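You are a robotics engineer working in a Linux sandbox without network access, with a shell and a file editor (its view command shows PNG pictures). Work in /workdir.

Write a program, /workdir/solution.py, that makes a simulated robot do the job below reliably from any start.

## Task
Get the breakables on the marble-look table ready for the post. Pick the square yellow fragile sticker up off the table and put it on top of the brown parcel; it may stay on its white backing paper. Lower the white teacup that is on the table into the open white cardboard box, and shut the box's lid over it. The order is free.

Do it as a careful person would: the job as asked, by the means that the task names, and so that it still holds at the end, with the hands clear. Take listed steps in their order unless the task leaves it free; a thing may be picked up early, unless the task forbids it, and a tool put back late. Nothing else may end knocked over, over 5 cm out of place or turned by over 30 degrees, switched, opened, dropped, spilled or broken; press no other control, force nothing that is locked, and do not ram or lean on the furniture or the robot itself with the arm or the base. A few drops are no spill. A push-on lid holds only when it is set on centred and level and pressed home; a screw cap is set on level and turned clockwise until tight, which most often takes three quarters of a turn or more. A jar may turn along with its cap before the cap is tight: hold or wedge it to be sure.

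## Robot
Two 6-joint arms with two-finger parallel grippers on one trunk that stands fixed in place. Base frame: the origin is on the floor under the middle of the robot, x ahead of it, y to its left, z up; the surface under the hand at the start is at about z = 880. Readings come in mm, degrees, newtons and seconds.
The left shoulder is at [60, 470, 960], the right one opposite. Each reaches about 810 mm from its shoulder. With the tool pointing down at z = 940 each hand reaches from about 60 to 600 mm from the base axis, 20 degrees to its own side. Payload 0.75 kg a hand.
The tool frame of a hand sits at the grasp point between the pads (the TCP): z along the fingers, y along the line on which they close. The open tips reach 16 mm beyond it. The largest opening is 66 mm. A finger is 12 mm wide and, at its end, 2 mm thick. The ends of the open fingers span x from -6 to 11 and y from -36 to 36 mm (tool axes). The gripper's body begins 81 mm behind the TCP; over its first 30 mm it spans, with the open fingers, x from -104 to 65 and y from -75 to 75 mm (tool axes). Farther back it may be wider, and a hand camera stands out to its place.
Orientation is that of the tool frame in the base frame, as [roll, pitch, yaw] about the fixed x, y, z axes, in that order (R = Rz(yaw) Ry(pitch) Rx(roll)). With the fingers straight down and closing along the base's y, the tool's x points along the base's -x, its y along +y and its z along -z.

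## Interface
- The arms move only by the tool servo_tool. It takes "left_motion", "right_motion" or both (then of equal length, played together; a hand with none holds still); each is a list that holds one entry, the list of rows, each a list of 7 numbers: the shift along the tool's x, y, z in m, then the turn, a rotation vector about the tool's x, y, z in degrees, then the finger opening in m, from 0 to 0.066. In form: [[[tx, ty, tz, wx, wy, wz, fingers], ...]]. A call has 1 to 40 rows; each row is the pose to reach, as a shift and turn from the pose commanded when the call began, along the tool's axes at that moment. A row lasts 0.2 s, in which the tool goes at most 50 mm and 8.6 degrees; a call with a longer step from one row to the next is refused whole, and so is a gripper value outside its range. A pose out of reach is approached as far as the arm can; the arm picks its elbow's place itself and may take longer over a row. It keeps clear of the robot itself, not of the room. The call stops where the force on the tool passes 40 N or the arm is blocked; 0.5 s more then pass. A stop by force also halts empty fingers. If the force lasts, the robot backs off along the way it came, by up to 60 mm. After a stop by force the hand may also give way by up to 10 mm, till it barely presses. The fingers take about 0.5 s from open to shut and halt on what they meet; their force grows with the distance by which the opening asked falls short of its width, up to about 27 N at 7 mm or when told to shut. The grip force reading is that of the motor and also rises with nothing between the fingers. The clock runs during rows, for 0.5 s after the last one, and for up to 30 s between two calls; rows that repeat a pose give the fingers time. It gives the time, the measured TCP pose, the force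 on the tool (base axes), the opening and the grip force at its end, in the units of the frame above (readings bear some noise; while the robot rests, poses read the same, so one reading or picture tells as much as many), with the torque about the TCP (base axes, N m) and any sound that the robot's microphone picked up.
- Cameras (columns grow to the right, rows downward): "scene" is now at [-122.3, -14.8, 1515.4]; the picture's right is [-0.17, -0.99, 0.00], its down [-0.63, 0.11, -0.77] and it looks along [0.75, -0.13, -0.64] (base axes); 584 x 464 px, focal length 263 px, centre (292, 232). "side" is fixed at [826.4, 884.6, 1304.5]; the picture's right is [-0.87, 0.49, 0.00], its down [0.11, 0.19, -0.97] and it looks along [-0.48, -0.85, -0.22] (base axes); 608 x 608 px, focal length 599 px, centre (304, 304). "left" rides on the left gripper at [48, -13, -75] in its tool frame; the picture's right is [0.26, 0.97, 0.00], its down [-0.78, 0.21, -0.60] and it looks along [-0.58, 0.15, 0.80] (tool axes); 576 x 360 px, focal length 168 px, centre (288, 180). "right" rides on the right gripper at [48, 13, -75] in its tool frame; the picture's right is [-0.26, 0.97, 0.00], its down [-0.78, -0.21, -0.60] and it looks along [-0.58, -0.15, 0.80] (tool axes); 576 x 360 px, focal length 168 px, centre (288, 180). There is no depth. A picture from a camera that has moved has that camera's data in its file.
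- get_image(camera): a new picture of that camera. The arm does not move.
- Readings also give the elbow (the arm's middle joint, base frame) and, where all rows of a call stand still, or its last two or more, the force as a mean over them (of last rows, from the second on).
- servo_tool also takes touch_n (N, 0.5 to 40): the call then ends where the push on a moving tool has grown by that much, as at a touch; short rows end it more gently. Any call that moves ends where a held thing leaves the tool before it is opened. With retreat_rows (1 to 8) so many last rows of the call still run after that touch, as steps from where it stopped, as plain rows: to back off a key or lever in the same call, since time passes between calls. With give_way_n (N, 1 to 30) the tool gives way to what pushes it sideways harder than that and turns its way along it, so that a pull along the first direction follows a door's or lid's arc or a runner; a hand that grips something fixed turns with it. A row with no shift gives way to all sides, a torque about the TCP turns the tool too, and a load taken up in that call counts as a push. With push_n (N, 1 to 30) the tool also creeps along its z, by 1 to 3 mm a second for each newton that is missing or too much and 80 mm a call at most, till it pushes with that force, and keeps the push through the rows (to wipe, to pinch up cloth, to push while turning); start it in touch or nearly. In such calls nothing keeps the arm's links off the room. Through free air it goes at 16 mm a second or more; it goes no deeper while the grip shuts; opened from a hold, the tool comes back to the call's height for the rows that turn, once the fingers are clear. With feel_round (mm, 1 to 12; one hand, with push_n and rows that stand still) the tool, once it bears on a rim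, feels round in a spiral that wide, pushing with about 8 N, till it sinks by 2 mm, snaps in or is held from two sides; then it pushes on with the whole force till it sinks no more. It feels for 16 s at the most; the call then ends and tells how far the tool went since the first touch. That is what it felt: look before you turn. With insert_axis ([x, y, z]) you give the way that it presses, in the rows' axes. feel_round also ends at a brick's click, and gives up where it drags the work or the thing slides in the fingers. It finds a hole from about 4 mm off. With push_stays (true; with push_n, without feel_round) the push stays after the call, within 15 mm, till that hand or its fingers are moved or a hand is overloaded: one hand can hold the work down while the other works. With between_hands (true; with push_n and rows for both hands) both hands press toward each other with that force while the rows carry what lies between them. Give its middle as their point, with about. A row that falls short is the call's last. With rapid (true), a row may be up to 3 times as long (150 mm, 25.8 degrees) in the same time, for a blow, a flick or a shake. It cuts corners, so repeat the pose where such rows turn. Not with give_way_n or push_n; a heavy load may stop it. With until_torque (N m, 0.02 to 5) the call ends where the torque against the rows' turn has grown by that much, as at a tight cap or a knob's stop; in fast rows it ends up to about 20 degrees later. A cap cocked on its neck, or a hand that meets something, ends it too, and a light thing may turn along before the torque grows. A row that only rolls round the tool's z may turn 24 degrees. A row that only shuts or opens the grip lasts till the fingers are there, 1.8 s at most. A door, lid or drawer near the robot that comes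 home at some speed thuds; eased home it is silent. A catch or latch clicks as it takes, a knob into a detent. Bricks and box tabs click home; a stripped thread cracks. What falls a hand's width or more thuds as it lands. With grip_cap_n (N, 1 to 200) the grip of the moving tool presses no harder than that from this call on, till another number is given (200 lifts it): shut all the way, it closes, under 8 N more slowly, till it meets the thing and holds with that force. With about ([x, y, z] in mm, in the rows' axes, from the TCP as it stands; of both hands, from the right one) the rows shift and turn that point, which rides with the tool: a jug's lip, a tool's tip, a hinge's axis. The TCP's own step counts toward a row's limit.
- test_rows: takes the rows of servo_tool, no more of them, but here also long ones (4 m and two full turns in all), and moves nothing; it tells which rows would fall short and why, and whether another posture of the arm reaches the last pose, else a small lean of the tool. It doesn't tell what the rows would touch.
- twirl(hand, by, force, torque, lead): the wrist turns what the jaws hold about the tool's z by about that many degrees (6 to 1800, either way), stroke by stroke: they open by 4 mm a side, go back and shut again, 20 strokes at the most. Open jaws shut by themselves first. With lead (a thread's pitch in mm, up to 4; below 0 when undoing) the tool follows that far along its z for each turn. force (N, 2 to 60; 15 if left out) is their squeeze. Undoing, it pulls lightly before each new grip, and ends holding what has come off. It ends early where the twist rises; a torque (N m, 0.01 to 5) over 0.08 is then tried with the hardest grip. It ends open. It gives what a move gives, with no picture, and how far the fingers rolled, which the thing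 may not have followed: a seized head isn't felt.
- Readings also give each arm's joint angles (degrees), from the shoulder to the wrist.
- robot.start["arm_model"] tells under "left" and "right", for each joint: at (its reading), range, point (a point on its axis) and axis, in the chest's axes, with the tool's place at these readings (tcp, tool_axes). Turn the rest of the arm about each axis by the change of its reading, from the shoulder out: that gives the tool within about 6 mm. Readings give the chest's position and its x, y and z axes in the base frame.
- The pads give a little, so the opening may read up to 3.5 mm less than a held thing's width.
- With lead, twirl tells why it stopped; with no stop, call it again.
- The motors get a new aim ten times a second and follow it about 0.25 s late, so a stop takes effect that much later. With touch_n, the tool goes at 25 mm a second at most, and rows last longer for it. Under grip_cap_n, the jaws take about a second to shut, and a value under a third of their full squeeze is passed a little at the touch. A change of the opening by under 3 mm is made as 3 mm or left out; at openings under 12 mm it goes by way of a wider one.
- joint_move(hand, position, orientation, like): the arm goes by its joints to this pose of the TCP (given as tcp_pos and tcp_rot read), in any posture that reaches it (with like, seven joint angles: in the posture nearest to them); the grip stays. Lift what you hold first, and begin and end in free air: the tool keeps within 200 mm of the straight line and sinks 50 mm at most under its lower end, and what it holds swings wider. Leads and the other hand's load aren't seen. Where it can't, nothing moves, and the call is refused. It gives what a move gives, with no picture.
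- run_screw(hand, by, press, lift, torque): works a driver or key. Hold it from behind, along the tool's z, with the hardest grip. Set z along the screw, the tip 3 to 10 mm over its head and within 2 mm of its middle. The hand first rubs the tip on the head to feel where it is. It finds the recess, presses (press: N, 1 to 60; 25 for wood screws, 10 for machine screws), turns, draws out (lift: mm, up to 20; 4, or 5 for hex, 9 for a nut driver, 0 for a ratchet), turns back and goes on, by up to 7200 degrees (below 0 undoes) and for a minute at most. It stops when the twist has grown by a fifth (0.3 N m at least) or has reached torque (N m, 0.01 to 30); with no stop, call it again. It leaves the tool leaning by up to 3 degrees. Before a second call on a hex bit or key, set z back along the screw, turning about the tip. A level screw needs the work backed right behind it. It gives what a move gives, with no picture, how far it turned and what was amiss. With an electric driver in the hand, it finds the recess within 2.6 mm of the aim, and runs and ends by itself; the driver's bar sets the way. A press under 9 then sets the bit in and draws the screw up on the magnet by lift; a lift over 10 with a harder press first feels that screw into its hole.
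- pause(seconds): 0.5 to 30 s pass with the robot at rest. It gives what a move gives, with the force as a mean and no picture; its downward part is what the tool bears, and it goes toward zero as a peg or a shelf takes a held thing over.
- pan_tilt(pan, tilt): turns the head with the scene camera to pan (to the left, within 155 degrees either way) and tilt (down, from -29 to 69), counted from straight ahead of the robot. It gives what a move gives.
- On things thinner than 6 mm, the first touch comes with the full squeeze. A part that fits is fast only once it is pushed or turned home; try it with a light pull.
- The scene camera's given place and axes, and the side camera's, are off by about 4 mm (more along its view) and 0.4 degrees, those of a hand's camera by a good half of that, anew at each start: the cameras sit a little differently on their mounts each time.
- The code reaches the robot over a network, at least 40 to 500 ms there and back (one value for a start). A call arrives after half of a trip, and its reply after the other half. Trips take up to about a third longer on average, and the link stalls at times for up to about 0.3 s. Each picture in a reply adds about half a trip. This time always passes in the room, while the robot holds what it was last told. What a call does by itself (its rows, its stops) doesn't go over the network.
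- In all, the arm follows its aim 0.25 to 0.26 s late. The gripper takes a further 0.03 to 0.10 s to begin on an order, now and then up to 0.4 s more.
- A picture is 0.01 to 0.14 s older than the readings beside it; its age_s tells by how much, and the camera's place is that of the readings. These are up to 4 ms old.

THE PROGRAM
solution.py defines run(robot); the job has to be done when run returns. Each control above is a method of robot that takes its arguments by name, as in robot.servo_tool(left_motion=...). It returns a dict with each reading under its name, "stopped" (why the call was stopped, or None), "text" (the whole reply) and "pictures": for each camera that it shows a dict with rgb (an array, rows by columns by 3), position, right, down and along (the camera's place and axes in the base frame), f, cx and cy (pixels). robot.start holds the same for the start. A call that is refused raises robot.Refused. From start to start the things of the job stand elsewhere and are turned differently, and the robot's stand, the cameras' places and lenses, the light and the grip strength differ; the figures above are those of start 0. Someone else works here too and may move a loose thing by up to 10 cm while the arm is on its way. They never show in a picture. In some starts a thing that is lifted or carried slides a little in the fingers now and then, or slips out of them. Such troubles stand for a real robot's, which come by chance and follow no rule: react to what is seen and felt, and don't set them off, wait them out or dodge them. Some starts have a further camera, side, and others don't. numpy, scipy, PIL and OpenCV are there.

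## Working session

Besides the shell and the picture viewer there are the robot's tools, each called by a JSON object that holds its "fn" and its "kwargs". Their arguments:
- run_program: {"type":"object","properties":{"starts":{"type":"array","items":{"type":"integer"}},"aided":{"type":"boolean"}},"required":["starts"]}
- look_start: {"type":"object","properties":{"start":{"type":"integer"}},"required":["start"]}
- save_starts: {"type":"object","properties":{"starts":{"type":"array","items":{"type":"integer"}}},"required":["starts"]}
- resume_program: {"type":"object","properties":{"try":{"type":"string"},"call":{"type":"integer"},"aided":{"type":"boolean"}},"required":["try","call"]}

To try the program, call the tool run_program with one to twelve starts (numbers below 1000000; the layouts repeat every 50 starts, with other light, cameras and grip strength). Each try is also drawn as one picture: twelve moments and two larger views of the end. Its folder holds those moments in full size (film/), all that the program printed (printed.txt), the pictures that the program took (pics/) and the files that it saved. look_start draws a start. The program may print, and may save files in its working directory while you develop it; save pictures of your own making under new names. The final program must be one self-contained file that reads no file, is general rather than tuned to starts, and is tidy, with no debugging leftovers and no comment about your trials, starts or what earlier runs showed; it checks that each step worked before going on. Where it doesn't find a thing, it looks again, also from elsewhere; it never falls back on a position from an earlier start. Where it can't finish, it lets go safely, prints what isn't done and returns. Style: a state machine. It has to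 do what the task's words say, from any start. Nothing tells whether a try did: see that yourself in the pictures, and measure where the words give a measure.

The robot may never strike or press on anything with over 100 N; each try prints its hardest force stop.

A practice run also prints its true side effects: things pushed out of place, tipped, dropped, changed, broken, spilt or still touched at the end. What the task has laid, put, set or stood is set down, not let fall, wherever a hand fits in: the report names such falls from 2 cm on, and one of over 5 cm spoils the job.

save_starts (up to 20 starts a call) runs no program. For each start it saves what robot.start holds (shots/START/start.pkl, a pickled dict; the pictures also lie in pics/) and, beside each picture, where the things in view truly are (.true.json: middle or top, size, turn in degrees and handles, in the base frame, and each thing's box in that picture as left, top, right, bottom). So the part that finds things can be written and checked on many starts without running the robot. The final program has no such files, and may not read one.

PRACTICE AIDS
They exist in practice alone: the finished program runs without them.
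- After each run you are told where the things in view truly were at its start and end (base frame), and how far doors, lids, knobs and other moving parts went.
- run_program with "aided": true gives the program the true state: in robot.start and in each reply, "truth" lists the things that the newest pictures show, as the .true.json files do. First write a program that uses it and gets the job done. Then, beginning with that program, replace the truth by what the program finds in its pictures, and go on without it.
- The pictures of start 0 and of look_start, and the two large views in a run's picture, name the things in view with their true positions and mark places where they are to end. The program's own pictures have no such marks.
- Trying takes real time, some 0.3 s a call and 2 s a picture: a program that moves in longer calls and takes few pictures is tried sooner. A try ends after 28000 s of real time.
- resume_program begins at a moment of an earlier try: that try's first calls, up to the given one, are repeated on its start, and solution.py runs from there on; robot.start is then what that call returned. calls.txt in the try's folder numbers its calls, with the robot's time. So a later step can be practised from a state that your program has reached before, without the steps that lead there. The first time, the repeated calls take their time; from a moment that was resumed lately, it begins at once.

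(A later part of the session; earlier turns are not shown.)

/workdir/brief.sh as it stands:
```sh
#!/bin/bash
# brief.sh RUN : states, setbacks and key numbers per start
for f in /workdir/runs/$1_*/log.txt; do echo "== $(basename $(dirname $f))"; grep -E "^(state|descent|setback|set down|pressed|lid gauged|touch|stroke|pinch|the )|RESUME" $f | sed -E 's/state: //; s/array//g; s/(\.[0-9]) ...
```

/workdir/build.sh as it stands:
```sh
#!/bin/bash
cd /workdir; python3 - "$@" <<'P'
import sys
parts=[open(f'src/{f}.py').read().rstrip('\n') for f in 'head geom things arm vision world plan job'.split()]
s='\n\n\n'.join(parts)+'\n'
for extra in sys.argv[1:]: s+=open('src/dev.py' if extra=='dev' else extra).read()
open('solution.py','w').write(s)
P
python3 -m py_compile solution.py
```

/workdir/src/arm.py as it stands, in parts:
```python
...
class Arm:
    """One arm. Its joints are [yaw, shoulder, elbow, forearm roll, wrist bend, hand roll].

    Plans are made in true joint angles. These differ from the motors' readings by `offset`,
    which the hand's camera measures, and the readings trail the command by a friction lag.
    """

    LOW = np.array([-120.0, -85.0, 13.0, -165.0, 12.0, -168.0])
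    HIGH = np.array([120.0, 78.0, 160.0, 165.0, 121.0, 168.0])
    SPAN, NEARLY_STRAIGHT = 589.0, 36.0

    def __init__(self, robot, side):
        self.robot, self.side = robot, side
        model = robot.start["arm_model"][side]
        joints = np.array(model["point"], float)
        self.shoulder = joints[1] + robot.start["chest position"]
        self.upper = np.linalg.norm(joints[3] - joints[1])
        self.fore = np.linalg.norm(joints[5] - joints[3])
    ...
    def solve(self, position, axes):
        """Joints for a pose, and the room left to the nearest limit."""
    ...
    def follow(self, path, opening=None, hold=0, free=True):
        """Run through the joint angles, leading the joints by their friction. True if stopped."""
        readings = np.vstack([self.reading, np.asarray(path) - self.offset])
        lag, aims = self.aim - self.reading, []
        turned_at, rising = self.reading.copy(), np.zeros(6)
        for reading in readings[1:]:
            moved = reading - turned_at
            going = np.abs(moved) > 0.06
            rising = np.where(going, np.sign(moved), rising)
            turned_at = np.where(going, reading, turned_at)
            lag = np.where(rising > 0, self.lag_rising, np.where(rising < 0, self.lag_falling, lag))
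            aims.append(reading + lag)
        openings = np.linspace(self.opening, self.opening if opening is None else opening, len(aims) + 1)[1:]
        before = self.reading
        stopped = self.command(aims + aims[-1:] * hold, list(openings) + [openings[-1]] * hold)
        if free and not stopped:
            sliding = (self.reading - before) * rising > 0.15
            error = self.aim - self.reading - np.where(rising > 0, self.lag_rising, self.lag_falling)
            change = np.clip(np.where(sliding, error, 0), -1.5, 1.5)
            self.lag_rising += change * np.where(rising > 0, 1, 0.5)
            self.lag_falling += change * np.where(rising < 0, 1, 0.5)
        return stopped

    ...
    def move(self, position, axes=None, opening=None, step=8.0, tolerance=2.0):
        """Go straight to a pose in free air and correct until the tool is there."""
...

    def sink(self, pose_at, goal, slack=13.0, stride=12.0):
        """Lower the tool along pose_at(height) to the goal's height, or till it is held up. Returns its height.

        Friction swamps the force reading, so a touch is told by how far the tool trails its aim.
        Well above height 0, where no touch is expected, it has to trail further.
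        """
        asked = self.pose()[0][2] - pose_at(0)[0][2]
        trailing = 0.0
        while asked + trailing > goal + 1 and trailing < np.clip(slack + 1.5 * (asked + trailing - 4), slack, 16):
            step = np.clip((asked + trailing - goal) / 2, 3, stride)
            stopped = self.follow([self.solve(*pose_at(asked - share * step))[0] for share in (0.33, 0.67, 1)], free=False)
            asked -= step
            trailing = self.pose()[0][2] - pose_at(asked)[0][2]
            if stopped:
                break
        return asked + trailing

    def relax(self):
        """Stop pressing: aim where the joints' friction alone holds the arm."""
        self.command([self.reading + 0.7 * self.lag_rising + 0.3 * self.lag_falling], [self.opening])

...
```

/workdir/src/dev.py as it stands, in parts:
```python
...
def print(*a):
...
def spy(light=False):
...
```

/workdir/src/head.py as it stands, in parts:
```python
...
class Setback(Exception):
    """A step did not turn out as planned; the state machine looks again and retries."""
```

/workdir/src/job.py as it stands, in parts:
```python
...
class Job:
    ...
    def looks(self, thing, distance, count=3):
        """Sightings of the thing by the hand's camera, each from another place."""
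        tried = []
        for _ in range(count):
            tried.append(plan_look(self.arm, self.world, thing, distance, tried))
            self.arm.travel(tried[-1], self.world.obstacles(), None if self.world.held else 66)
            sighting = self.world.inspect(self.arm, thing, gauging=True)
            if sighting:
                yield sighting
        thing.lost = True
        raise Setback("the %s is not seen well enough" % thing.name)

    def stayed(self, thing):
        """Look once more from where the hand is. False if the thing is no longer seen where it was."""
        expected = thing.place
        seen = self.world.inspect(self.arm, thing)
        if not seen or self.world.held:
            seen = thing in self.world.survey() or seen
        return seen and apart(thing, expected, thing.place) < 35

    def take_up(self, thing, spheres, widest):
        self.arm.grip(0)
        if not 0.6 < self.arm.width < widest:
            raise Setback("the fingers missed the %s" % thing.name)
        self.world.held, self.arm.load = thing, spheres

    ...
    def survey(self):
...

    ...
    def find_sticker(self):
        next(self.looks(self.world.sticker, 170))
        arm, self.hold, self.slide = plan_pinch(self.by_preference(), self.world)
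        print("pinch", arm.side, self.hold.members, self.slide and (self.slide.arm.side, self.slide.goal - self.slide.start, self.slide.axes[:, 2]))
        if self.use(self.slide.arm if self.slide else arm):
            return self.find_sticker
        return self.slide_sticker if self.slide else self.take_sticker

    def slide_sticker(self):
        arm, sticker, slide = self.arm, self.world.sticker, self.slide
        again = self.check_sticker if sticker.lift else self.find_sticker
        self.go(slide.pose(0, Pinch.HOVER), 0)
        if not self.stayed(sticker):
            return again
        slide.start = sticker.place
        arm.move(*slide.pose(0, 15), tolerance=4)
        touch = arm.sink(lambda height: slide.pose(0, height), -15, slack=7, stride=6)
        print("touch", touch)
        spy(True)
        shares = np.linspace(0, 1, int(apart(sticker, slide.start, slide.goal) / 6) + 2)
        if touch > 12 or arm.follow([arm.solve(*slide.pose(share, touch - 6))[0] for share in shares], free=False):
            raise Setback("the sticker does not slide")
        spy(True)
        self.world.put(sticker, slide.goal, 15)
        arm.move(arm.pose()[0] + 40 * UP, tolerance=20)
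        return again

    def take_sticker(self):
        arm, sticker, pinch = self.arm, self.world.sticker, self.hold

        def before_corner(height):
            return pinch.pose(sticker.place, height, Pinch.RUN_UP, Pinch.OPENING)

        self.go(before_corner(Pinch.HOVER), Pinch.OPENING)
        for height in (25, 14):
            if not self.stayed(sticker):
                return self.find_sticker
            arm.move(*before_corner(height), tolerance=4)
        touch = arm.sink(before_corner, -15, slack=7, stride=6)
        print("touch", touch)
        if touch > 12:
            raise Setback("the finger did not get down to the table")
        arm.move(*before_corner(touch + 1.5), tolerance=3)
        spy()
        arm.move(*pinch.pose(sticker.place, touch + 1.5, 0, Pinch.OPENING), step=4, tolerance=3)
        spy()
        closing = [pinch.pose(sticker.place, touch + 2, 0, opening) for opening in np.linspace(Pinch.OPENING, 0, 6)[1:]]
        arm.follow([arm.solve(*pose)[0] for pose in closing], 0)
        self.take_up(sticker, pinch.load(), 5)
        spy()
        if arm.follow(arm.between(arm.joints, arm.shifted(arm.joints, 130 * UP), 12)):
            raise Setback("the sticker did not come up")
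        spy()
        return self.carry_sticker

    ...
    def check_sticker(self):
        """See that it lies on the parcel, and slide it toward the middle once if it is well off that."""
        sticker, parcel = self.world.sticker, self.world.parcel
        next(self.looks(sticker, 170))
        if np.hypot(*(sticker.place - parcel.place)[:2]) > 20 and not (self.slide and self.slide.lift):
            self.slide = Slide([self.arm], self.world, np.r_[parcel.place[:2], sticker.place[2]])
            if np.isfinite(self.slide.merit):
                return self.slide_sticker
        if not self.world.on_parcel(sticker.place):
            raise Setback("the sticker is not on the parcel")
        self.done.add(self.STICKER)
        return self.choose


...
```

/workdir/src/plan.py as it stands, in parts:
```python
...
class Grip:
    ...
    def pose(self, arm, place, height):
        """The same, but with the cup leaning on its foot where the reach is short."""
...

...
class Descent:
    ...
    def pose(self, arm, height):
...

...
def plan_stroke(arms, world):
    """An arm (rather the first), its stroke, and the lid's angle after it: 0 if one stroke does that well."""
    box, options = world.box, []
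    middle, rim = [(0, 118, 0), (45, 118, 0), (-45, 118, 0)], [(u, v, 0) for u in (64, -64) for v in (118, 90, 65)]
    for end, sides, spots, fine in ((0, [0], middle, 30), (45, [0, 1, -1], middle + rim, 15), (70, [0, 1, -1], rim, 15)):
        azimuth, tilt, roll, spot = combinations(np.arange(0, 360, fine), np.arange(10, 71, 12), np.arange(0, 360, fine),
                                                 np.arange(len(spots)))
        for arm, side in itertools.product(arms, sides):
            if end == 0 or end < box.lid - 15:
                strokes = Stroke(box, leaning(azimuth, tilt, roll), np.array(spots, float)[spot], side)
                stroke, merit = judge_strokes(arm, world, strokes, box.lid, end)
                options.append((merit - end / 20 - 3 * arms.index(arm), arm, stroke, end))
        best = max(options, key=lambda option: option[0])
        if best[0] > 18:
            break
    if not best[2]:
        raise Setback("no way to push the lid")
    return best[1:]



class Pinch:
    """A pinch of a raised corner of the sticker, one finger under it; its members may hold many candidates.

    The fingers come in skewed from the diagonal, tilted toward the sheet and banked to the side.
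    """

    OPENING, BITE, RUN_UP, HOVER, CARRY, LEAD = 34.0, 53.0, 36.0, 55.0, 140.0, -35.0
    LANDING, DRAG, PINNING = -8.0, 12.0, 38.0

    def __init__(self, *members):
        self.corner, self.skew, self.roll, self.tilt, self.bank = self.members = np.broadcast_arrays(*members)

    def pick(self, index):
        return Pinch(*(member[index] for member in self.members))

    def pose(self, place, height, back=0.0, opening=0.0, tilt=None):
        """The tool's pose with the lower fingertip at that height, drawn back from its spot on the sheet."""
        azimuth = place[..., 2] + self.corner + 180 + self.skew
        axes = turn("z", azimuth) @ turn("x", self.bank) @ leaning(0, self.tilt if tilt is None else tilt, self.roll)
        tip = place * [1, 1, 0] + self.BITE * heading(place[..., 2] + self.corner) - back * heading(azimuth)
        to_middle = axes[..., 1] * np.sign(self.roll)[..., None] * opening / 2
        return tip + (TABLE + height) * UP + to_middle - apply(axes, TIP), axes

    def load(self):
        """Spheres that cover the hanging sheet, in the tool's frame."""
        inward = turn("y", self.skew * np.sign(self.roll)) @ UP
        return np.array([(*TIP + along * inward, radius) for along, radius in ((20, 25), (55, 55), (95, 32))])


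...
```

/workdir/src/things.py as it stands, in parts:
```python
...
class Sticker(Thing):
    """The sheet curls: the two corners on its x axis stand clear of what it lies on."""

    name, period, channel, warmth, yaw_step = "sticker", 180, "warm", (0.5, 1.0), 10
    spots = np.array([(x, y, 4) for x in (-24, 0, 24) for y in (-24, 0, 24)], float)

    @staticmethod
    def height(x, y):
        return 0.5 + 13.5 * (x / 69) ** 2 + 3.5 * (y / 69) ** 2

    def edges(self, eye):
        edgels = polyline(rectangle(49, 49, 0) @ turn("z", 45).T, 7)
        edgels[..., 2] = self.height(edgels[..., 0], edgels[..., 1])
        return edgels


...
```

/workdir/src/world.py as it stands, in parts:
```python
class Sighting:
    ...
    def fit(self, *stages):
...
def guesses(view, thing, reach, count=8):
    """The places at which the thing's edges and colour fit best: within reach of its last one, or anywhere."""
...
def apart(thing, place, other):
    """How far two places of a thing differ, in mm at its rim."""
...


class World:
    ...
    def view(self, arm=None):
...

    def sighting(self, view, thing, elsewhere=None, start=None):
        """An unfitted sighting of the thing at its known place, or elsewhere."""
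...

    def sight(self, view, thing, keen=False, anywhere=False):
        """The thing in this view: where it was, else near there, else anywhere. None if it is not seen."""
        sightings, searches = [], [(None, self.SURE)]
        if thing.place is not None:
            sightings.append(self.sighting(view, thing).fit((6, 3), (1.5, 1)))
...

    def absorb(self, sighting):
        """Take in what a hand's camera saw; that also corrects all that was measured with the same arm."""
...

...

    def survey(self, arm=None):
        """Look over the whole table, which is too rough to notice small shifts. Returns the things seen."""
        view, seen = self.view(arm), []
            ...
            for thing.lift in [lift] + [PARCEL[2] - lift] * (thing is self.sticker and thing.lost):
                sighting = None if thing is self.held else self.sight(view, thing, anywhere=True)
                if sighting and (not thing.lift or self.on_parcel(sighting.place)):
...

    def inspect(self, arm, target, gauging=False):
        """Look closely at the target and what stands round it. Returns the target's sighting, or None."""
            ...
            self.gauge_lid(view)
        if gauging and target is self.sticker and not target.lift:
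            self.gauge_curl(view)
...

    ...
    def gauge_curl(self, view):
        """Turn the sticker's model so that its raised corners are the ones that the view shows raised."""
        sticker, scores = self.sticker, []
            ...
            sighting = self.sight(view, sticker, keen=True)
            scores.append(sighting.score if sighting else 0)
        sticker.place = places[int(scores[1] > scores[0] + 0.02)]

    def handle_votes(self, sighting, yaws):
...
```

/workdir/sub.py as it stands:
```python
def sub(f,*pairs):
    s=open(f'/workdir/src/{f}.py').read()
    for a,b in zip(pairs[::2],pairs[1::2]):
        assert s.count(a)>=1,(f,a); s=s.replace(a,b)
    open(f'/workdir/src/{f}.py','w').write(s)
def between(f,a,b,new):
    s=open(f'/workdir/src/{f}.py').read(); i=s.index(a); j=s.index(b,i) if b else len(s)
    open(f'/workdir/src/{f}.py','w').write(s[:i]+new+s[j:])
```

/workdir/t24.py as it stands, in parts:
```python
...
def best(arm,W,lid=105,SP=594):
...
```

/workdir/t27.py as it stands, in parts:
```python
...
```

```bash
cd /workdir && python3 - <<'P'
import re,glob,numpy as np
rows=[]
for f in sorted(glob.glob('runs/02[2-5]*/log.txt')):
    last={}
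    for l in open(f):
        m=re.match(r"\s+sight (\w+) (\w+)\*? \[.*score ([\d.]+) share ([\d.]+) err \[([^\]]*)\]",l)
        if m:
            e=np.array(m[5].split(),float); k=(m[1]=='scene',m[2]); last[k]=e
            if m[1]=='scene' and (False,m[2]) in last:
                d=last[True,m[2]]-last[False,m[2]]
                if m[2]=='sticker': d[2]=(d[2]+45)%90-45
                rows.append((round(np.hypot(*d[:2])+1.2*abs(d[2])),f.split('/')[1],m[2],m[3],m[4],d.round(1)))
rows.sort(key=lambda r:-r[0])
for r in rows[:14]: print(r)
print(len(rows),np.percentile([r[0] for r in rows],[50,90]))
P
grep -n "scene box" runs/024_start23/log.txt runs/023_start11/log.txt | cut -c1-170
```

```text
(380, '024_start23', 'box', '0.73', '0.38', array([-91.3, 258.3,  88.3]))
(294, '024_start16', 'box', '0.78', '0.69', array([-158.3,  183.8,   42.8]))
(228, '023_start11', 'box', '0.80', '1.00', array([  5.1,  10.2, 180.2]))
(228, '023_start11', 'box', '0.79', '1.00', array([  5.3,  10.2, 180.5]))
(220, '022_start11', 'box', '0.78', '1.00', array([  -3.9,    3.2, -179.4]))
(73, '022_start12', 'cup', '0.63', '0.39', array([-36.5, -63.2,   0. ]))
(68, '022_start9', 'box', '0.74', '1.00', array([-49.3,  42.2,  -2.4]))
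(54, '022_start38', 'box', '0.73', '1.00', array([30.6, 12. , 17.9]))
(35, '022_start12', 'box', '0.81', '1.00', array([30.9, -7.5, -2.6]))
(34, '022_start12', 'sticker', '0.84', '1.00', array([28. , 19.5,  0. ]))
(34, '022_start12', 'parcel', '0.82', '0.82', array([33.7, -0.1,  0.5]))
(27, '022_start12', 'box', '0.82', '1.00', array([23.7, 10.9,  0.5]))
(24, '024_start31', 'parcel', '0.79', '0.73', array([-21.3,   3. ,   1.7]))
(17, '024_start1', 'sticker', '0.82', '1.00', array([-10.8, -10.7,  -1.4]))
146 [ 8.  15.5]
runs/024_start23/log.txt:5:   sight scene box* [ 529.  -434.7  296.5] score 0.81 share 1.00 err [ 0.   0.7 -0.3] chg 0 4.4s
runs/024_start23/log.txt:40:   sight scene box [ 528.8 -434.5  296.2] score 0.80 share 0.78 err [-0.2  0.9 -0.7] chg 0 0.0s
runs/024_start23/log.txt:127:   sight scene box [ 531.6 -433.4  295.9] score 0.70 share 1.00 err [-2.4  3.  -0.9] chg 0 4.4s
runs/024_start23/log.txt:201:   sight scene box* [ 437.1 -179.    23.9] score 0.73 share 0.38 err [-96.9 257.4  87.1] chg 0 4.0s
runs/023_start11/log.txt:5:   sight scene box* [ 615.  -338.2  296. ] score 0.80 share 1.00 err [ 6.4 -6.7 -0. ] chg 0 5.2s
runs/023_start11/log.txt:39:   sight scene box [ 615.  -339.   295.4] score 0.81 share 0.70 err [ 6.3 -7.4 -0.7] chg 0 0.0s
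runs/023_start11/log.txt:135:   sight scene box* [ 613.5 -336.3  115.7] score 0.80 share 1.00 err [  1.9  -4.7 179.6] chg 0 4.7s
runs/023_start11/log.txt:197:   sight scene box [ 613.7 -336.2  115.9] score 0.79 share 1.00 err [  2.1  -4.7 179.9] chg 0 0.0s
```

```bash
cd /workdir && python3 - <<'P'
from sub import *
between('world','    def sight(self, view','    def absorb(', '''    def sight(self, view, thing, keen=False):
        """The thing in this view: where it was, else near there, else (if it is lost) anywhere. None if not seen."""
        sightings, searches = [], [(None, self.SURE)] * (thing.lost and not keen)
        if thing.place is not None:
            sightings.append(self.sighting(view, thing).fit((6, 3), (1.5, 1)))
            if sightings[0].share < 0.3 and not (keen or thing.lost):
                return None
            searches = ([(30, 0.88), (130, self.SURE)] if keen else [(130, self.LIKELY)]) + searches
        for reach, enough in searches:
            for guess in guesses(view, thing, reach) if not sightings or sightings[0].score < enough else ():
                near = view.holder and thing.place is not None and apart(thing, thing.place, guess) < 45
                trials = [self.sighting(view, thing, guess)] + ([self.sighting(view, thing, start=guess)] if near else [])
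                trials = [trial.fit((4, 2) if view.holder else (2,), (1,)) for trial in trials]
                sightings += [trial for trial in trials if thing.lost or not trial.moved or trial.share > 0.4]
            sightings.sort(key=lambda sighting: 0.06 * sighting.moved - sighting.score)
        return sightings[0] if sightings and sightings[0].score > self.LIKELY else None

''')
sub('world','''    def survey(self, arm=None):
        """Look over the whole table, which is too rough to notice small shifts. Returns the things seen."""''',
'''    def survey(self, arm=None, without=None):
        """Look over the whole table, which is too rough to notice small shifts. Returns the things seen."""''',
'sighting = None if thing is self.held else self.sight(view, thing, anywhere=True)','sighting = None if thing in (self.held, without) else self.sight(view, thing)',
'''        if gauging and target is self.sticker and not target.lift:''','''        if target is self.sticker and not target.lift:''',
'''        """Turn the sticker's model so that its raised corners are the ones that the view shows raised."""''',
'''        """Turn the sticker's model so that its raised corners are the ones that the views so far show raised."""''',
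'''            scores.append(sighting.score if sighting else 0)
        sticker.place = places[int(scores[1] > scores[0] + 0.02)]
''','''            scores.append(sighting.score if sighting else self.LIKELY)
        evidence = sticker.curl_evidence + scores[0] - scores[1]
        sticker.place, sticker.curl_evidence = places[int(evidence < 0)], min(abs(evidence), 0.12)
''')
sub('things','''    spots = np.array([(x, y, 4) for x in (-24, 0, 24) for y in (-24, 0, 24)], float)
''','''    spots = np.array([(x, y, 4) for x in (-24, 0, 24) for y in (-24, 0, 24)], float)
    curl_evidence = 0.02
''')
sub('job','''            sighting = self.world.inspect(self.arm, thing, gauging=True)
            if sighting:''','''            sighting = self.world.inspect(self.arm, thing, gauging=True)
            self.world.survey(without=sighting and thing)
            if sighting:''')
between('job','    def stayed(','    def take_up(','''    def stayed(self, thing):
        """Look once more, with the hand and the head. False if the thing is not seen or anything has been moved."""
        world = self.world
        expected = {each: each.place for each in world.things if not each.lost}
        seen = world.inspect(self.arm, thing)
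        seen = thing in world.survey(without=thing if seen and not world.held else None) or seen
        return seen and all(apart(each, place, each.place) < 35 for each, place in expected.items())

''')
between('arm','    def sink(','    def relax(','''    def sink(self, pose_at, goal, slack=13.0, stride=12.0):
        """Lower the tool along pose_at(height) to the goal's height, or till it is held up. Returns its height.

        It counts as held up when it trails its aim by the slack and bears more force than friction
        explains. Well above height 0, where no touch is expected, it has to trail further.
        """
        asked = height = self.pose()[0][2] - pose_at(0)[0][2]
        while height > goal + 1:
            step = np.clip((height - goal) / 2, 3, stride)
            stopped = self.follow([self.solve(*pose_at(asked - share * step))[0] for share in (0.33, 0.67, 1)], free=False)
            asked -= step
            height = self.pose()[0][2] - pose_at(0)[0][2]
            pressing = self.force[2] > self.FRICTION
            if stopped or height - asked > (np.clip(slack + 1.5 * (height - 4), slack, 16) if pressing else 28):
                break
        return height

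''')
sub('arm','SPAN, NEARLY_STRAIGHT = 589.0, 36.0','SPAN, NEARLY_STRAIGHT, FRICTION = 589.0, 36.0, 9.0')
P
grep -n "anywhere" src/*.py t*.py | head
```

```text
src/world.py:54:    """The places at which the thing's edges and colour fit best: within reach of its last one, or anywhere."""
src/world.py:162:        """The thing in this view: where it was, else near there, else (if it is lost) anywhere. None if not seen."""
```

```bash
cd /workdir && python3 - <<'P'
from sub import *
sub('arm','''        """Run through the joint angles, leading the joints by their friction. True if stopped."""''',
'''        """Run through the joint angles, leading the joints by their friction. True if stopped.

        The lags are learnt from moves that end in free air; with free=None the force tells whether this one did.
        """''',
'        if free and not stopped:','        if not stopped and (self.force[2] < 0.8 * self.FRICTION if free is None else free):',
'for share in (0.33, 0.67, 1)], free=False)','for share in (0.33, 0.67, 1)], free=None)')
sub('job','''        if touch > 12:
            raise Setback("the finger did not get down to the table")
        arm.move(*before_corner(touch + 1.5), tolerance=3)
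        spy()
        arm.move(*pinch.pose(sticker.place, touch + 1.5, 0, Pinch.OPENING), step=4, tolerance=3)
''','''        if touch > 10:
            raise Setback("the finger did not get down to the table")
        for back in (Pinch.RUN_UP - 9, 0):
            arm.move(*pinch.pose(sticker.place, touch + 1, back, Pinch.OPENING), step=4, tolerance=3)
''','next(self.looks(self.world.sticker, 170))','next(self.looks(self.world.sticker, 190))','next(self.looks(sticker, 170))','next(self.looks(sticker, 190))',
'if touch > 12 or arm.follow','if touch > 10 or arm.follow')
sub('plan','LANDING, DRAG, PINNING = -8.0','LANDING, DRAG, PINNING = -4.0','    return best[1:]\n\n\n\nclass Pinch','    return best[1:]\n\n\nclass Pinch')
P
cat src/only_sticker.py; ./build.sh dev src/only_sticker.py
```

```text
_D['watch']=('fragile sticker','small parcel')
_ji2=Job.__init__
def _jinit2(self,robot):
    _ji2(self,robot); self.done|={self.CUP,self.LID}
Job.__init__=_jinit2
Job.MOST_SETBACKS=2; Job.MOST_STATES=18
```

{"fn": "run_program", "kwargs": {"starts": [14,15,22,4,23,1], "aided": true}}

```text
start 14: the program ran to its end; ended at 84 s after 47 calls; force stops 0; side effects: none; picture: runs/026_start14/film.png
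truly, at the start (base frame, mm): fragile sticker middle [500.0, -30.0, 883.0], its own corners [[548.0, 21.0, 884.0], [450.0, 16.0, 895.0], [452.0, -81.0, 884.0], [551.0, -77.0, 893.0]], 100% lying open; small parcel middle [319.0, -136.0, 927.0], turned 105.0 degrees; teacup middle [323.0, -375.0, 911.0], turned 169.0 degrees; white mailer box top [547.0, -484.0, 882.0], turned 3.0 degrees; white mailer box lid middle [542.0, -401.0, 1033.0], turned to 105.0 degrees (shut 0.0, open 115.0); mailer box middle [547.0, -484.0, 917.0], turned 3.0 degrees
truly, at the end (base frame, mm): fragile sticker middle [328.0, -128.0, 977.0], its own corners [[359.0, -65.0, 979.0], [267.0, -98.0, 988.0], [296.0, -191.0, 979.0], [390.0, -158.0, 988.0]], 100% lying open; small parcel middle [316.0, -138.0, 927.0], turned 106.0 degrees; teacup middle [323.0, -375.0, 911.0], turned 169.0 degrees; white mailer box top [547.0, -484.0, 882.0], turned 3.0 degrees; white mailer box lid middle [542.0, -401.0, 1033.0], turned to 105.0 degrees (shut 0.0, open 115.0); mailer box middle [547.0, -484.0, 917.0], turned 3.0 degrees; white backing paper middle [328.0, -128.0, 977.0], its own corners [[360.0, -63.0, 979.0], [265.0, -97.0, 989.0], [295.0, -194.0, 979.0], [392.0, -159.0, 989.0]], 100% lying open
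truly, parts that move: white mailer box lid turns from 0 (shut) to 115 (open) degrees: 105 at the start, 105 to 105 on the way, 105 at the end
all done

start 15: the program ran to its end; ended at 103 s after 59 calls; force stops 0; side effects: none; picture: runs/026_start15/film.png
truly, at the start (base frame, mm): fragile sticker middle [500.0, 220.0, 883.0], its own corners [[548.0, 271.0, 884.0], [450.0, 266.0, 895.0], [452.0, 169.0, 884.0], [551.0, 173.0, 893.0]], 100% lying open; small parcel middle [341.0, 202.0, 927.0], turned -40.0 degrees; teacup middle [263.0, -233.0, 911.0], turned 81.0 degrees; white mailer box lid middle [476.0, -97.0, 1033.0], turned to 105.0 degrees (shut 0.0, open 115.0); white backing paper middle [500.0, 220.0, 883.0], its own corners [[550.0, 273.0, 885.0], [448.0, 268.0, 895.0], [450.0, 167.0, 885.0], [553.0, 171.0, 894.0]], 100% lying open
truly, at the end (base frame, mm): fragile sticker middle [334.0, 210.0, 981.0], its own corners [[404.0, 216.0, 989.0], [325.0, 275.0, 989.0], [264.0, 204.0, 978.0], [340.0, 142.0, 998.0]], 100% lying open; small parcel middle [341.0, 202.0, 927.0], turned -39.0 degrees; teacup middle [263.0, -233.0, 911.0], turned 81.0 degrees; white mailer box lid middle [476.0, -97.0, 1033.0], turned to 105.0 degrees (shut 0.0, open 115.0); white backing paper middle [334.0, 210.0, 981.0], its own corners [[406.0, 217.0, 990.0], [324.0, 277.0, 991.0], [261.0, 203.0, 978.0], [340.0, 140.0, 999.0]], 100% lying open
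truly, parts that move: white mailer box lid turns from 0 (shut) to 115 (open) degrees: 105 at the start, 105 to 105 on the way, 105 at the end
all done

start 22: the program ran to its end; ended at 119 s after 59 calls; force stops 0; side effects: none; picture: runs/026_start22/film.png
truly, at the start (base frame, mm): fragile sticker middle [500.0, 20.0, 883.0], its own corners [[548.0, 71.0, 884.0], [450.0, 66.0, 895.0], [452.0, -31.0, 884.0], [551.0, -27.0, 893.0]], 100% lying open; small parcel middle [348.0, -39.0, 927.0], turned -11.0 degrees; teacup middle [255.0, -298.0, 911.0], turned 62.0 degrees; white mailer box top [555.0, -244.0, 882.0], turned 1.0 degrees; white mailer box lid middle [554.0, -161.0, 1033.0], turned to 105.0 degrees (shut 0.0, open 115.0); mailer box middle [555.0, -244.0, 917.0], turned 1.0 degrees
truly, at the end (base frame, mm): fragile sticker middle [331.0, -1.0, 977.0], its own corners [[389.0, 38.0, 980.0], [292.0, 54.0, 989.0], [272.0, -40.0, 979.0], [370.0, -58.0, 987.0]], 100% lying open; small parcel middle [333.0, 14.0, 927.0], turned -10.0 degrees; teacup middle [255.0, -298.0, 911.0], turned 62.0 degrees; white mailer box lid middle [554.0, -161.0, 1033.0], turned to 105.0 degrees (shut 0.0, open 115.0)
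truly, parts that move: white mailer box lid turns from 0 (shut) to 115 (open) degrees: 105 at the start, 105 to 105 on the way, 105 at the end
all done

start 4: the program ran to its end; ended at 128 s after 59 calls; force stops 0; side effects: none; picture: runs/026_start4/film.png
truly, at the start (base frame, mm): fragile sticker middle [550.0, 20.0, 883.0], its own corners [[598.0, 71.0, 884.0], [500.0, 66.0, 895.0], [502.0, -32.0, 884.0], [601.0, -27.0, 893.0]], 100% lying open; small parcel middle [389.0, 98.0, 927.0], turned -159.0 degrees; teacup middle [307.0, -373.0, 911.0], turned 170.0 degrees; white mailer box lid middle [482.0, -382.0, 1033.0], turned to 105.0 degrees (shut 0.0, open 115.0); mailer box middle [542.0, -324.0, 917.0], turned 134.0 degrees
truly, at the end (base frame, mm): fragile sticker middle [377.0, 87.0, 977.0], its own corners [[440.0, 56.0, 980.0], [406.0, 149.0, 989.0], [314.0, 119.0, 979.0], [346.0, 25.0, 986.0]], 100% lying open; small parcel middle [389.0, 97.0, 927.0], turned -159.0 degrees; teacup middle [307.0, -373.0, 911.0], turned 170.0 degrees; white mailer box lid middle [482.0, -382.0, 1033.0], turned to 105.0 degrees (shut 0.0, open 115.0); mailer box middle [542.0, -324.0, 917.0], turned 134.0 degrees
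truly, parts that move: white mailer box lid turns from 0 (shut) to 115 (open) degrees: 105 at the start, 105 to 105 on the way, 105 at the end
all done

start 23: the program ran to its end; ended at 125 s after 68 calls; force stops 0; side effects: none; picture: runs/026_start23/film.png
truly, at the start (base frame, mm): fragile sticker middle [550.0, -30.0, 883.0], its own corners [[598.0, 21.0, 884.0], [500.0, 16.0, 895.0], [502.0, -81.0, 884.0], [601.0, -77.0, 893.0]], 100% lying open; small parcel middle [427.0, -176.0, 927.0], turned -67.0 degrees; teacup middle [336.0, -489.0, 911.0], turned -2.0 degrees; white mailer box top [529.0, -435.0, 882.0], turned -63.0 degrees; white mailer box lid middle [603.0, -398.0, 1033.0], turned to 105.0 degrees (shut 0.0, open 115.0); mailer box middle [529.0, -435.0, 917.0], turned -63.0 degrees
truly, at the end (base frame, mm): fragile sticker middle [435.0, -167.0, 977.0], its own corners [[461.0, -102.0, 979.0], [373.0, -142.0, 989.0], [409.0, -233.0, 979.0], [499.0, -192.0, 988.0]], 100% lying open; small parcel middle [428.0, -177.0, 927.0], turned -67.0 degrees; teacup middle [336.0, -489.0, 911.0], turned -2.0 degrees; white mailer box top [529.0, -435.0, 882.0], turned -63.0 degrees; white mailer box lid middle [603.0, -398.0, 1033.0], turned to 105.0 degrees (shut 0.0, open 115.0); mailer box middle [529.0, -435.0, 917.0], turned -63.0 degrees; white backing paper middle [435.0, -167.0, 977.0], its own corners [[462.0, -99.0, 979.0], [371.0, -142.0, 991.0], [408.0, -235.0, 979.0], [502.0, -193.0, 989.0]], 100% lying open
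truly, parts that move: white mailer box lid turns from 0 (shut) to 115 (open) degrees: 105 at the start, 105 to 105 on the way, 105 at the end
all done

start 1: the program ran to its end; ended at 101 s after 60 calls; force stops 0; side effects: none; picture: runs/026_start1/film.png
truly, at the start (base frame, mm): fragile sticker middle [500.0, 20.0, 883.0], its own corners [[548.0, 71.0, 884.0], [450.0, 66.0, 895.0], [452.0, -31.0, 884.0], [551.0, -27.0, 893.0]], 100% lying open; small parcel middle [367.0, 208.0, 927.0], turned 2.0 degrees; teacup middle [310.0, -310.0, 911.0], turned 109.0 degrees; white mailer box top [340.0, -107.0, 882.0], turned 136.0 degrees; white mailer box lid middle [283.0, -167.0, 1033.0], turned to 105.0 degrees (shut 0.0, open 115.0); mailer box middle [340.0, -107.0, 917.0], turned 136.0 degrees; roll of warning tape middle [628.0, 440.0, 904.0], turned -90.0 degrees; white backing paper middle [500.0, 20.0, 883.0], its own corners [[550.0, 73.0, 885.0], [448.0, 68.0, 895.0], [450.0, -33.0, 885.0], [553.0, -29.0, 894.0]], 100% lying open
truly, at the end (base frame, mm): fragile sticker middle [363.0, 212.0, 978.0], its own corners [[417.0, 167.0, 979.0], [401.0, 259.0, 1000.0], [310.0, 258.0, 978.0], [319.0, 160.0, 987.0]], 100% lying open; small parcel middle [367.0, 208.0, 927.0], turned 2.0 degrees; teacup middle [310.0, -310.0, 911.0], turned 109.0 degrees; white mailer box top [340.0, -107.0, 882.0], turned 136.0 degrees; white mailer box lid middle [283.0, -167.0, 1033.0], turned to 105.0 degrees (shut 0.0, open 115.0); white backing paper middle [363.0, 212.0, 978.0], its own corners [[419.0, 165.0, 979.0], [402.0, 260.0, 1002.0], [308.0, 260.0, 979.0], [318.0, 158.0, 988.0]], 100% lying open
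truly, parts that move: white mailer box lid turns from 0 (shut) to 115 (open) degrees: 105 at the start, 105 to 105 on the way, 105 at the end
all done
```

```bash
cd /workdir && ./brief.sh 026 50; python3 t27.py "take_st|slide" 026; grep -h "scene.*\*" runs/026_*/log.txt | cut -c1-130 | awk '{print}' | grep -v "^$" | tail -32
```

```text
== 026_start1
survey;choose;find_parcel;find_sticker;pinch left 0, 0, -90, 45, 0 'left', [100., 25., -2;slide_sticker;touch 4.8;find_sticker;pinch left 0, 0, -90, 45, 0 None;take_sticker;touch 2.4;carry_sticker;lay_sticker;touch 0.9;touch 5.5;check_sticker;choose;
== 026_start14
survey;choose;find_parcel;find_sticker;pinch right 0, 30, -90, 45, 0 None;take_sticker;touch -0.7;carry_sticker;lay_sticker;touch 1.5;touch 1.1;check_sticker;choose;
== 026_start15
survey;choose;find_parcel;find_sticker;pinch left 0, -15, -90, 45, 0 'left', [50., 50., 0;slide_sticker;touch 0.3;find_sticker;pinch left 0, 0, -90, 45, 0 None;take_sticker;touch 1.5;carry_sticker;lay_sticker;touch 1.4;touch 4.3;check_sticker;choose;
== 026_start22
survey;choose;find_parcel;find_sticker;pinch left 0, -30, -90, 45, 0 'left', [25., 50., 0;slide_sticker;touch 1.8;find_sticker;pinch left 0, -15, -90, 45, 0 None;take_sticker;touch 1.9;carry_sticker;lay_sticker;touch 5.1;touch 4.7;check_sticker;choose;
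== 026_start23
survey;choose;find_parcel;find_sticker;pinch right 0, 30, -90, 45, 0 'left', [-25., 25., ;slide_sticker;touch 3.1;find_sticker;pinch right 0, 30, -90, 45, 0 None;find_sticker;pinch right 0, 30, -90, 45, 0 None;take_sticker;touch 0.6;carry_sticker;lay_sticker;touch 2.1;touch 1.9;check_sticker;choose;
== 026_start4
survey;choose;find_parcel;find_sticker;pinch left 0, -15, -90, 45, 0 'left', [ 50., 100.,;slide_sticker;touch 6.6;find_sticker;pinch left 0, -15, -90, 45, 0 None;take_sticker;touch 0.3;carry_sticker;lay_sticker;touch 2.8;touch 6.1;check_sticker;choose;
6/1 slide_s e61 22:4 20:6 20:9 19:13 | 4.86
6/1 take_st e76 32:6 26:7 26:14 26:17 | 2.46
6/14 take_st e40 35:2 33:3 29:5 28:5 22:7 22:18 | -0.7
6/15 slide_s e60 29:4 25:6 21:4 16:16 | 0.35
6/15 take_st e114 32:6 26:5 25:12 25:18 | 1.55
6/22 slide_s e40 24:3 18:5 17:7 16:15 | 1.86
6/22 take_st e95 36:6 27:5 26:12 25:14 | 1.96
6/23 slide_s e27 28:2 18:4 17:3 16:8 16:11 | 3.14
6/23 take_st e60 37:4 32:5 24:12 24:13 | 0.62
6/4 slide_s e38 21:5 20:8 20:9 19:11 | 6.62
6/4 take_st e82 32:5 26:5 24:9 24:13 | 0.32
   sight scene parcel* [355.  201.7   1.7] score 0.84 share 1.00 err [-12.   -6.3  -0.3] chg 0 0.8s
   sight scene box* [ 327.5 -110.4  135.5] score 0.80 share 1.00 err [-12.5  -3.4  -0.7] chg 0 4.7s
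   sight scene cup* [ 301.7 -322.9   -0. ] score 0.83 share 1.00 err [-12.5  -0.6  -0. ] chg 0 0.1s
   sight scene sticker* [482.8  14.9 137.1] score 0.83 share 1.00 err [-17.2  -5.1  -0.3] chg 0 0.3s
   sight scene tape* [609.7 427.8  -0. ] score 0.68 share 0.39 err [-18.3 -12.2  -0. ] chg 0 0.1s
   sight scene parcel* [ 327.3 -137.7  104.8] score 0.82 share 1.00 err [ 8.3 -1.7 -0.2] chg 0 0.8s
   sight scene box* [ 553.7 -486.2    3.1] score 0.83 share 1.00 err [ 7.4 -2.3  0.3] chg 0 4.8s
   sight scene cup* [ 343.5 -378.5    0. ] score 0.77 share 1.00 err [ 7.8 -1.   0. ] chg 0 0.2s
   sight scene sticker* [505.6 -32.8 137.4] score 0.83 share 0.88 err [ 5.6 -2.8  0. ] chg 0 0.3s
   sight scene parcel* [345.5 204.  140.5] score 0.77 share 1.00 err [4.5 2.  0.5] chg 0 0.8s
   sight scene box* [ 565.5 -116.    77.6] score 0.89 share 1.00 err [ 8.  -1.4 -0.3] chg 0 5.0s
   sight scene cup* [ 266.1 -247.4    0. ] score 0.81 share 1.00 err [ 5.1 -1.5  0. ] chg 0 0.2s
   sight scene sticker* [505.9 223.4 137.9] score 0.85 share 0.54 err [5.9 3.4 0.6] chg 0 0.4s
   sight scene tape* [716.1 522.8  -0. ] score 0.64 share 0.17 err [11.1 11.8 -0. ] chg 0 0.1s
   sight scene parcel* [352.5 -38.7 168.6] score 0.86 share 1.00 err [ 4.5  0.3 -0.4] chg 0 0.9s
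   sight scene box* [ 559.6 -243.6    0.6] score 0.82 share 1.00 err [5.  0.4 0. ] chg 0 4.7s
   sight scene cup* [ 252.1 -307.6    0. ] score 0.80 share 1.00 err [3.2 1.9 0. ] chg 0 0.1s
   sight scene sticker* [505.7  22.8 136.8] score 0.83 share 0.66 err [ 5.7  2.8 -0.6] chg 0 0.4s
   sight scene tape* [719.6 316.7   0. ] score 0.62 share 0.67 err None chg 0 0.1s
   sight scene parcel* [ 426.8 -174.   112.6] score 0.85 share 1.00 err [-0.2  2.  -0.4] chg 0 0.8s
   sight scene box* [ 529.  -434.7  296.5] score 0.81 share 1.00 err [ 0.1  0.7 -0.3] chg 0 5.0s
   sight scene cup* [ 322.2 -489.2    0. ] score 0.69 share 1.00 err [-0.8 -0.7  0. ] chg 0 0.1s
   sight scene sticker* [550.8 -26.  137. ] score 0.84 share 1.00 err [ 0.8  4.  -0.3] chg 0 0.5s
   sight scene tape* [767.9 228.9   0. ] score 0.61 share 0.81 err None chg 0 0.1s
   sight scene parcel* [393.8 101.1  21.4] score 0.75 share 1.00 err [4.8 3.1 0.4] chg 0 1.0s
   sight scene box* [ 543.7 -323.8  133.4] score 0.75 share 1.00 err [ 1.8  0.2 -0.3] chg 0 5.0s
   sight scene cup* [ 324.3 -373.4   -0. ] score 0.71 share 1.00 err [ 4.5  1.9 -0. ] chg 0 0.2s
   sight scene sticker* [551.3  20.7  48.6] score 0.81 share 0.71 err [  1.3   0.7 -88.8] chg 0 0.4s
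   sight scene tape* [709.5 442.9  -0. ] score 0.74 share 0.40 err None chg 0 0.1s
```

```bash
cd /workdir && ./build.sh dev
```

```text
(no output)
```

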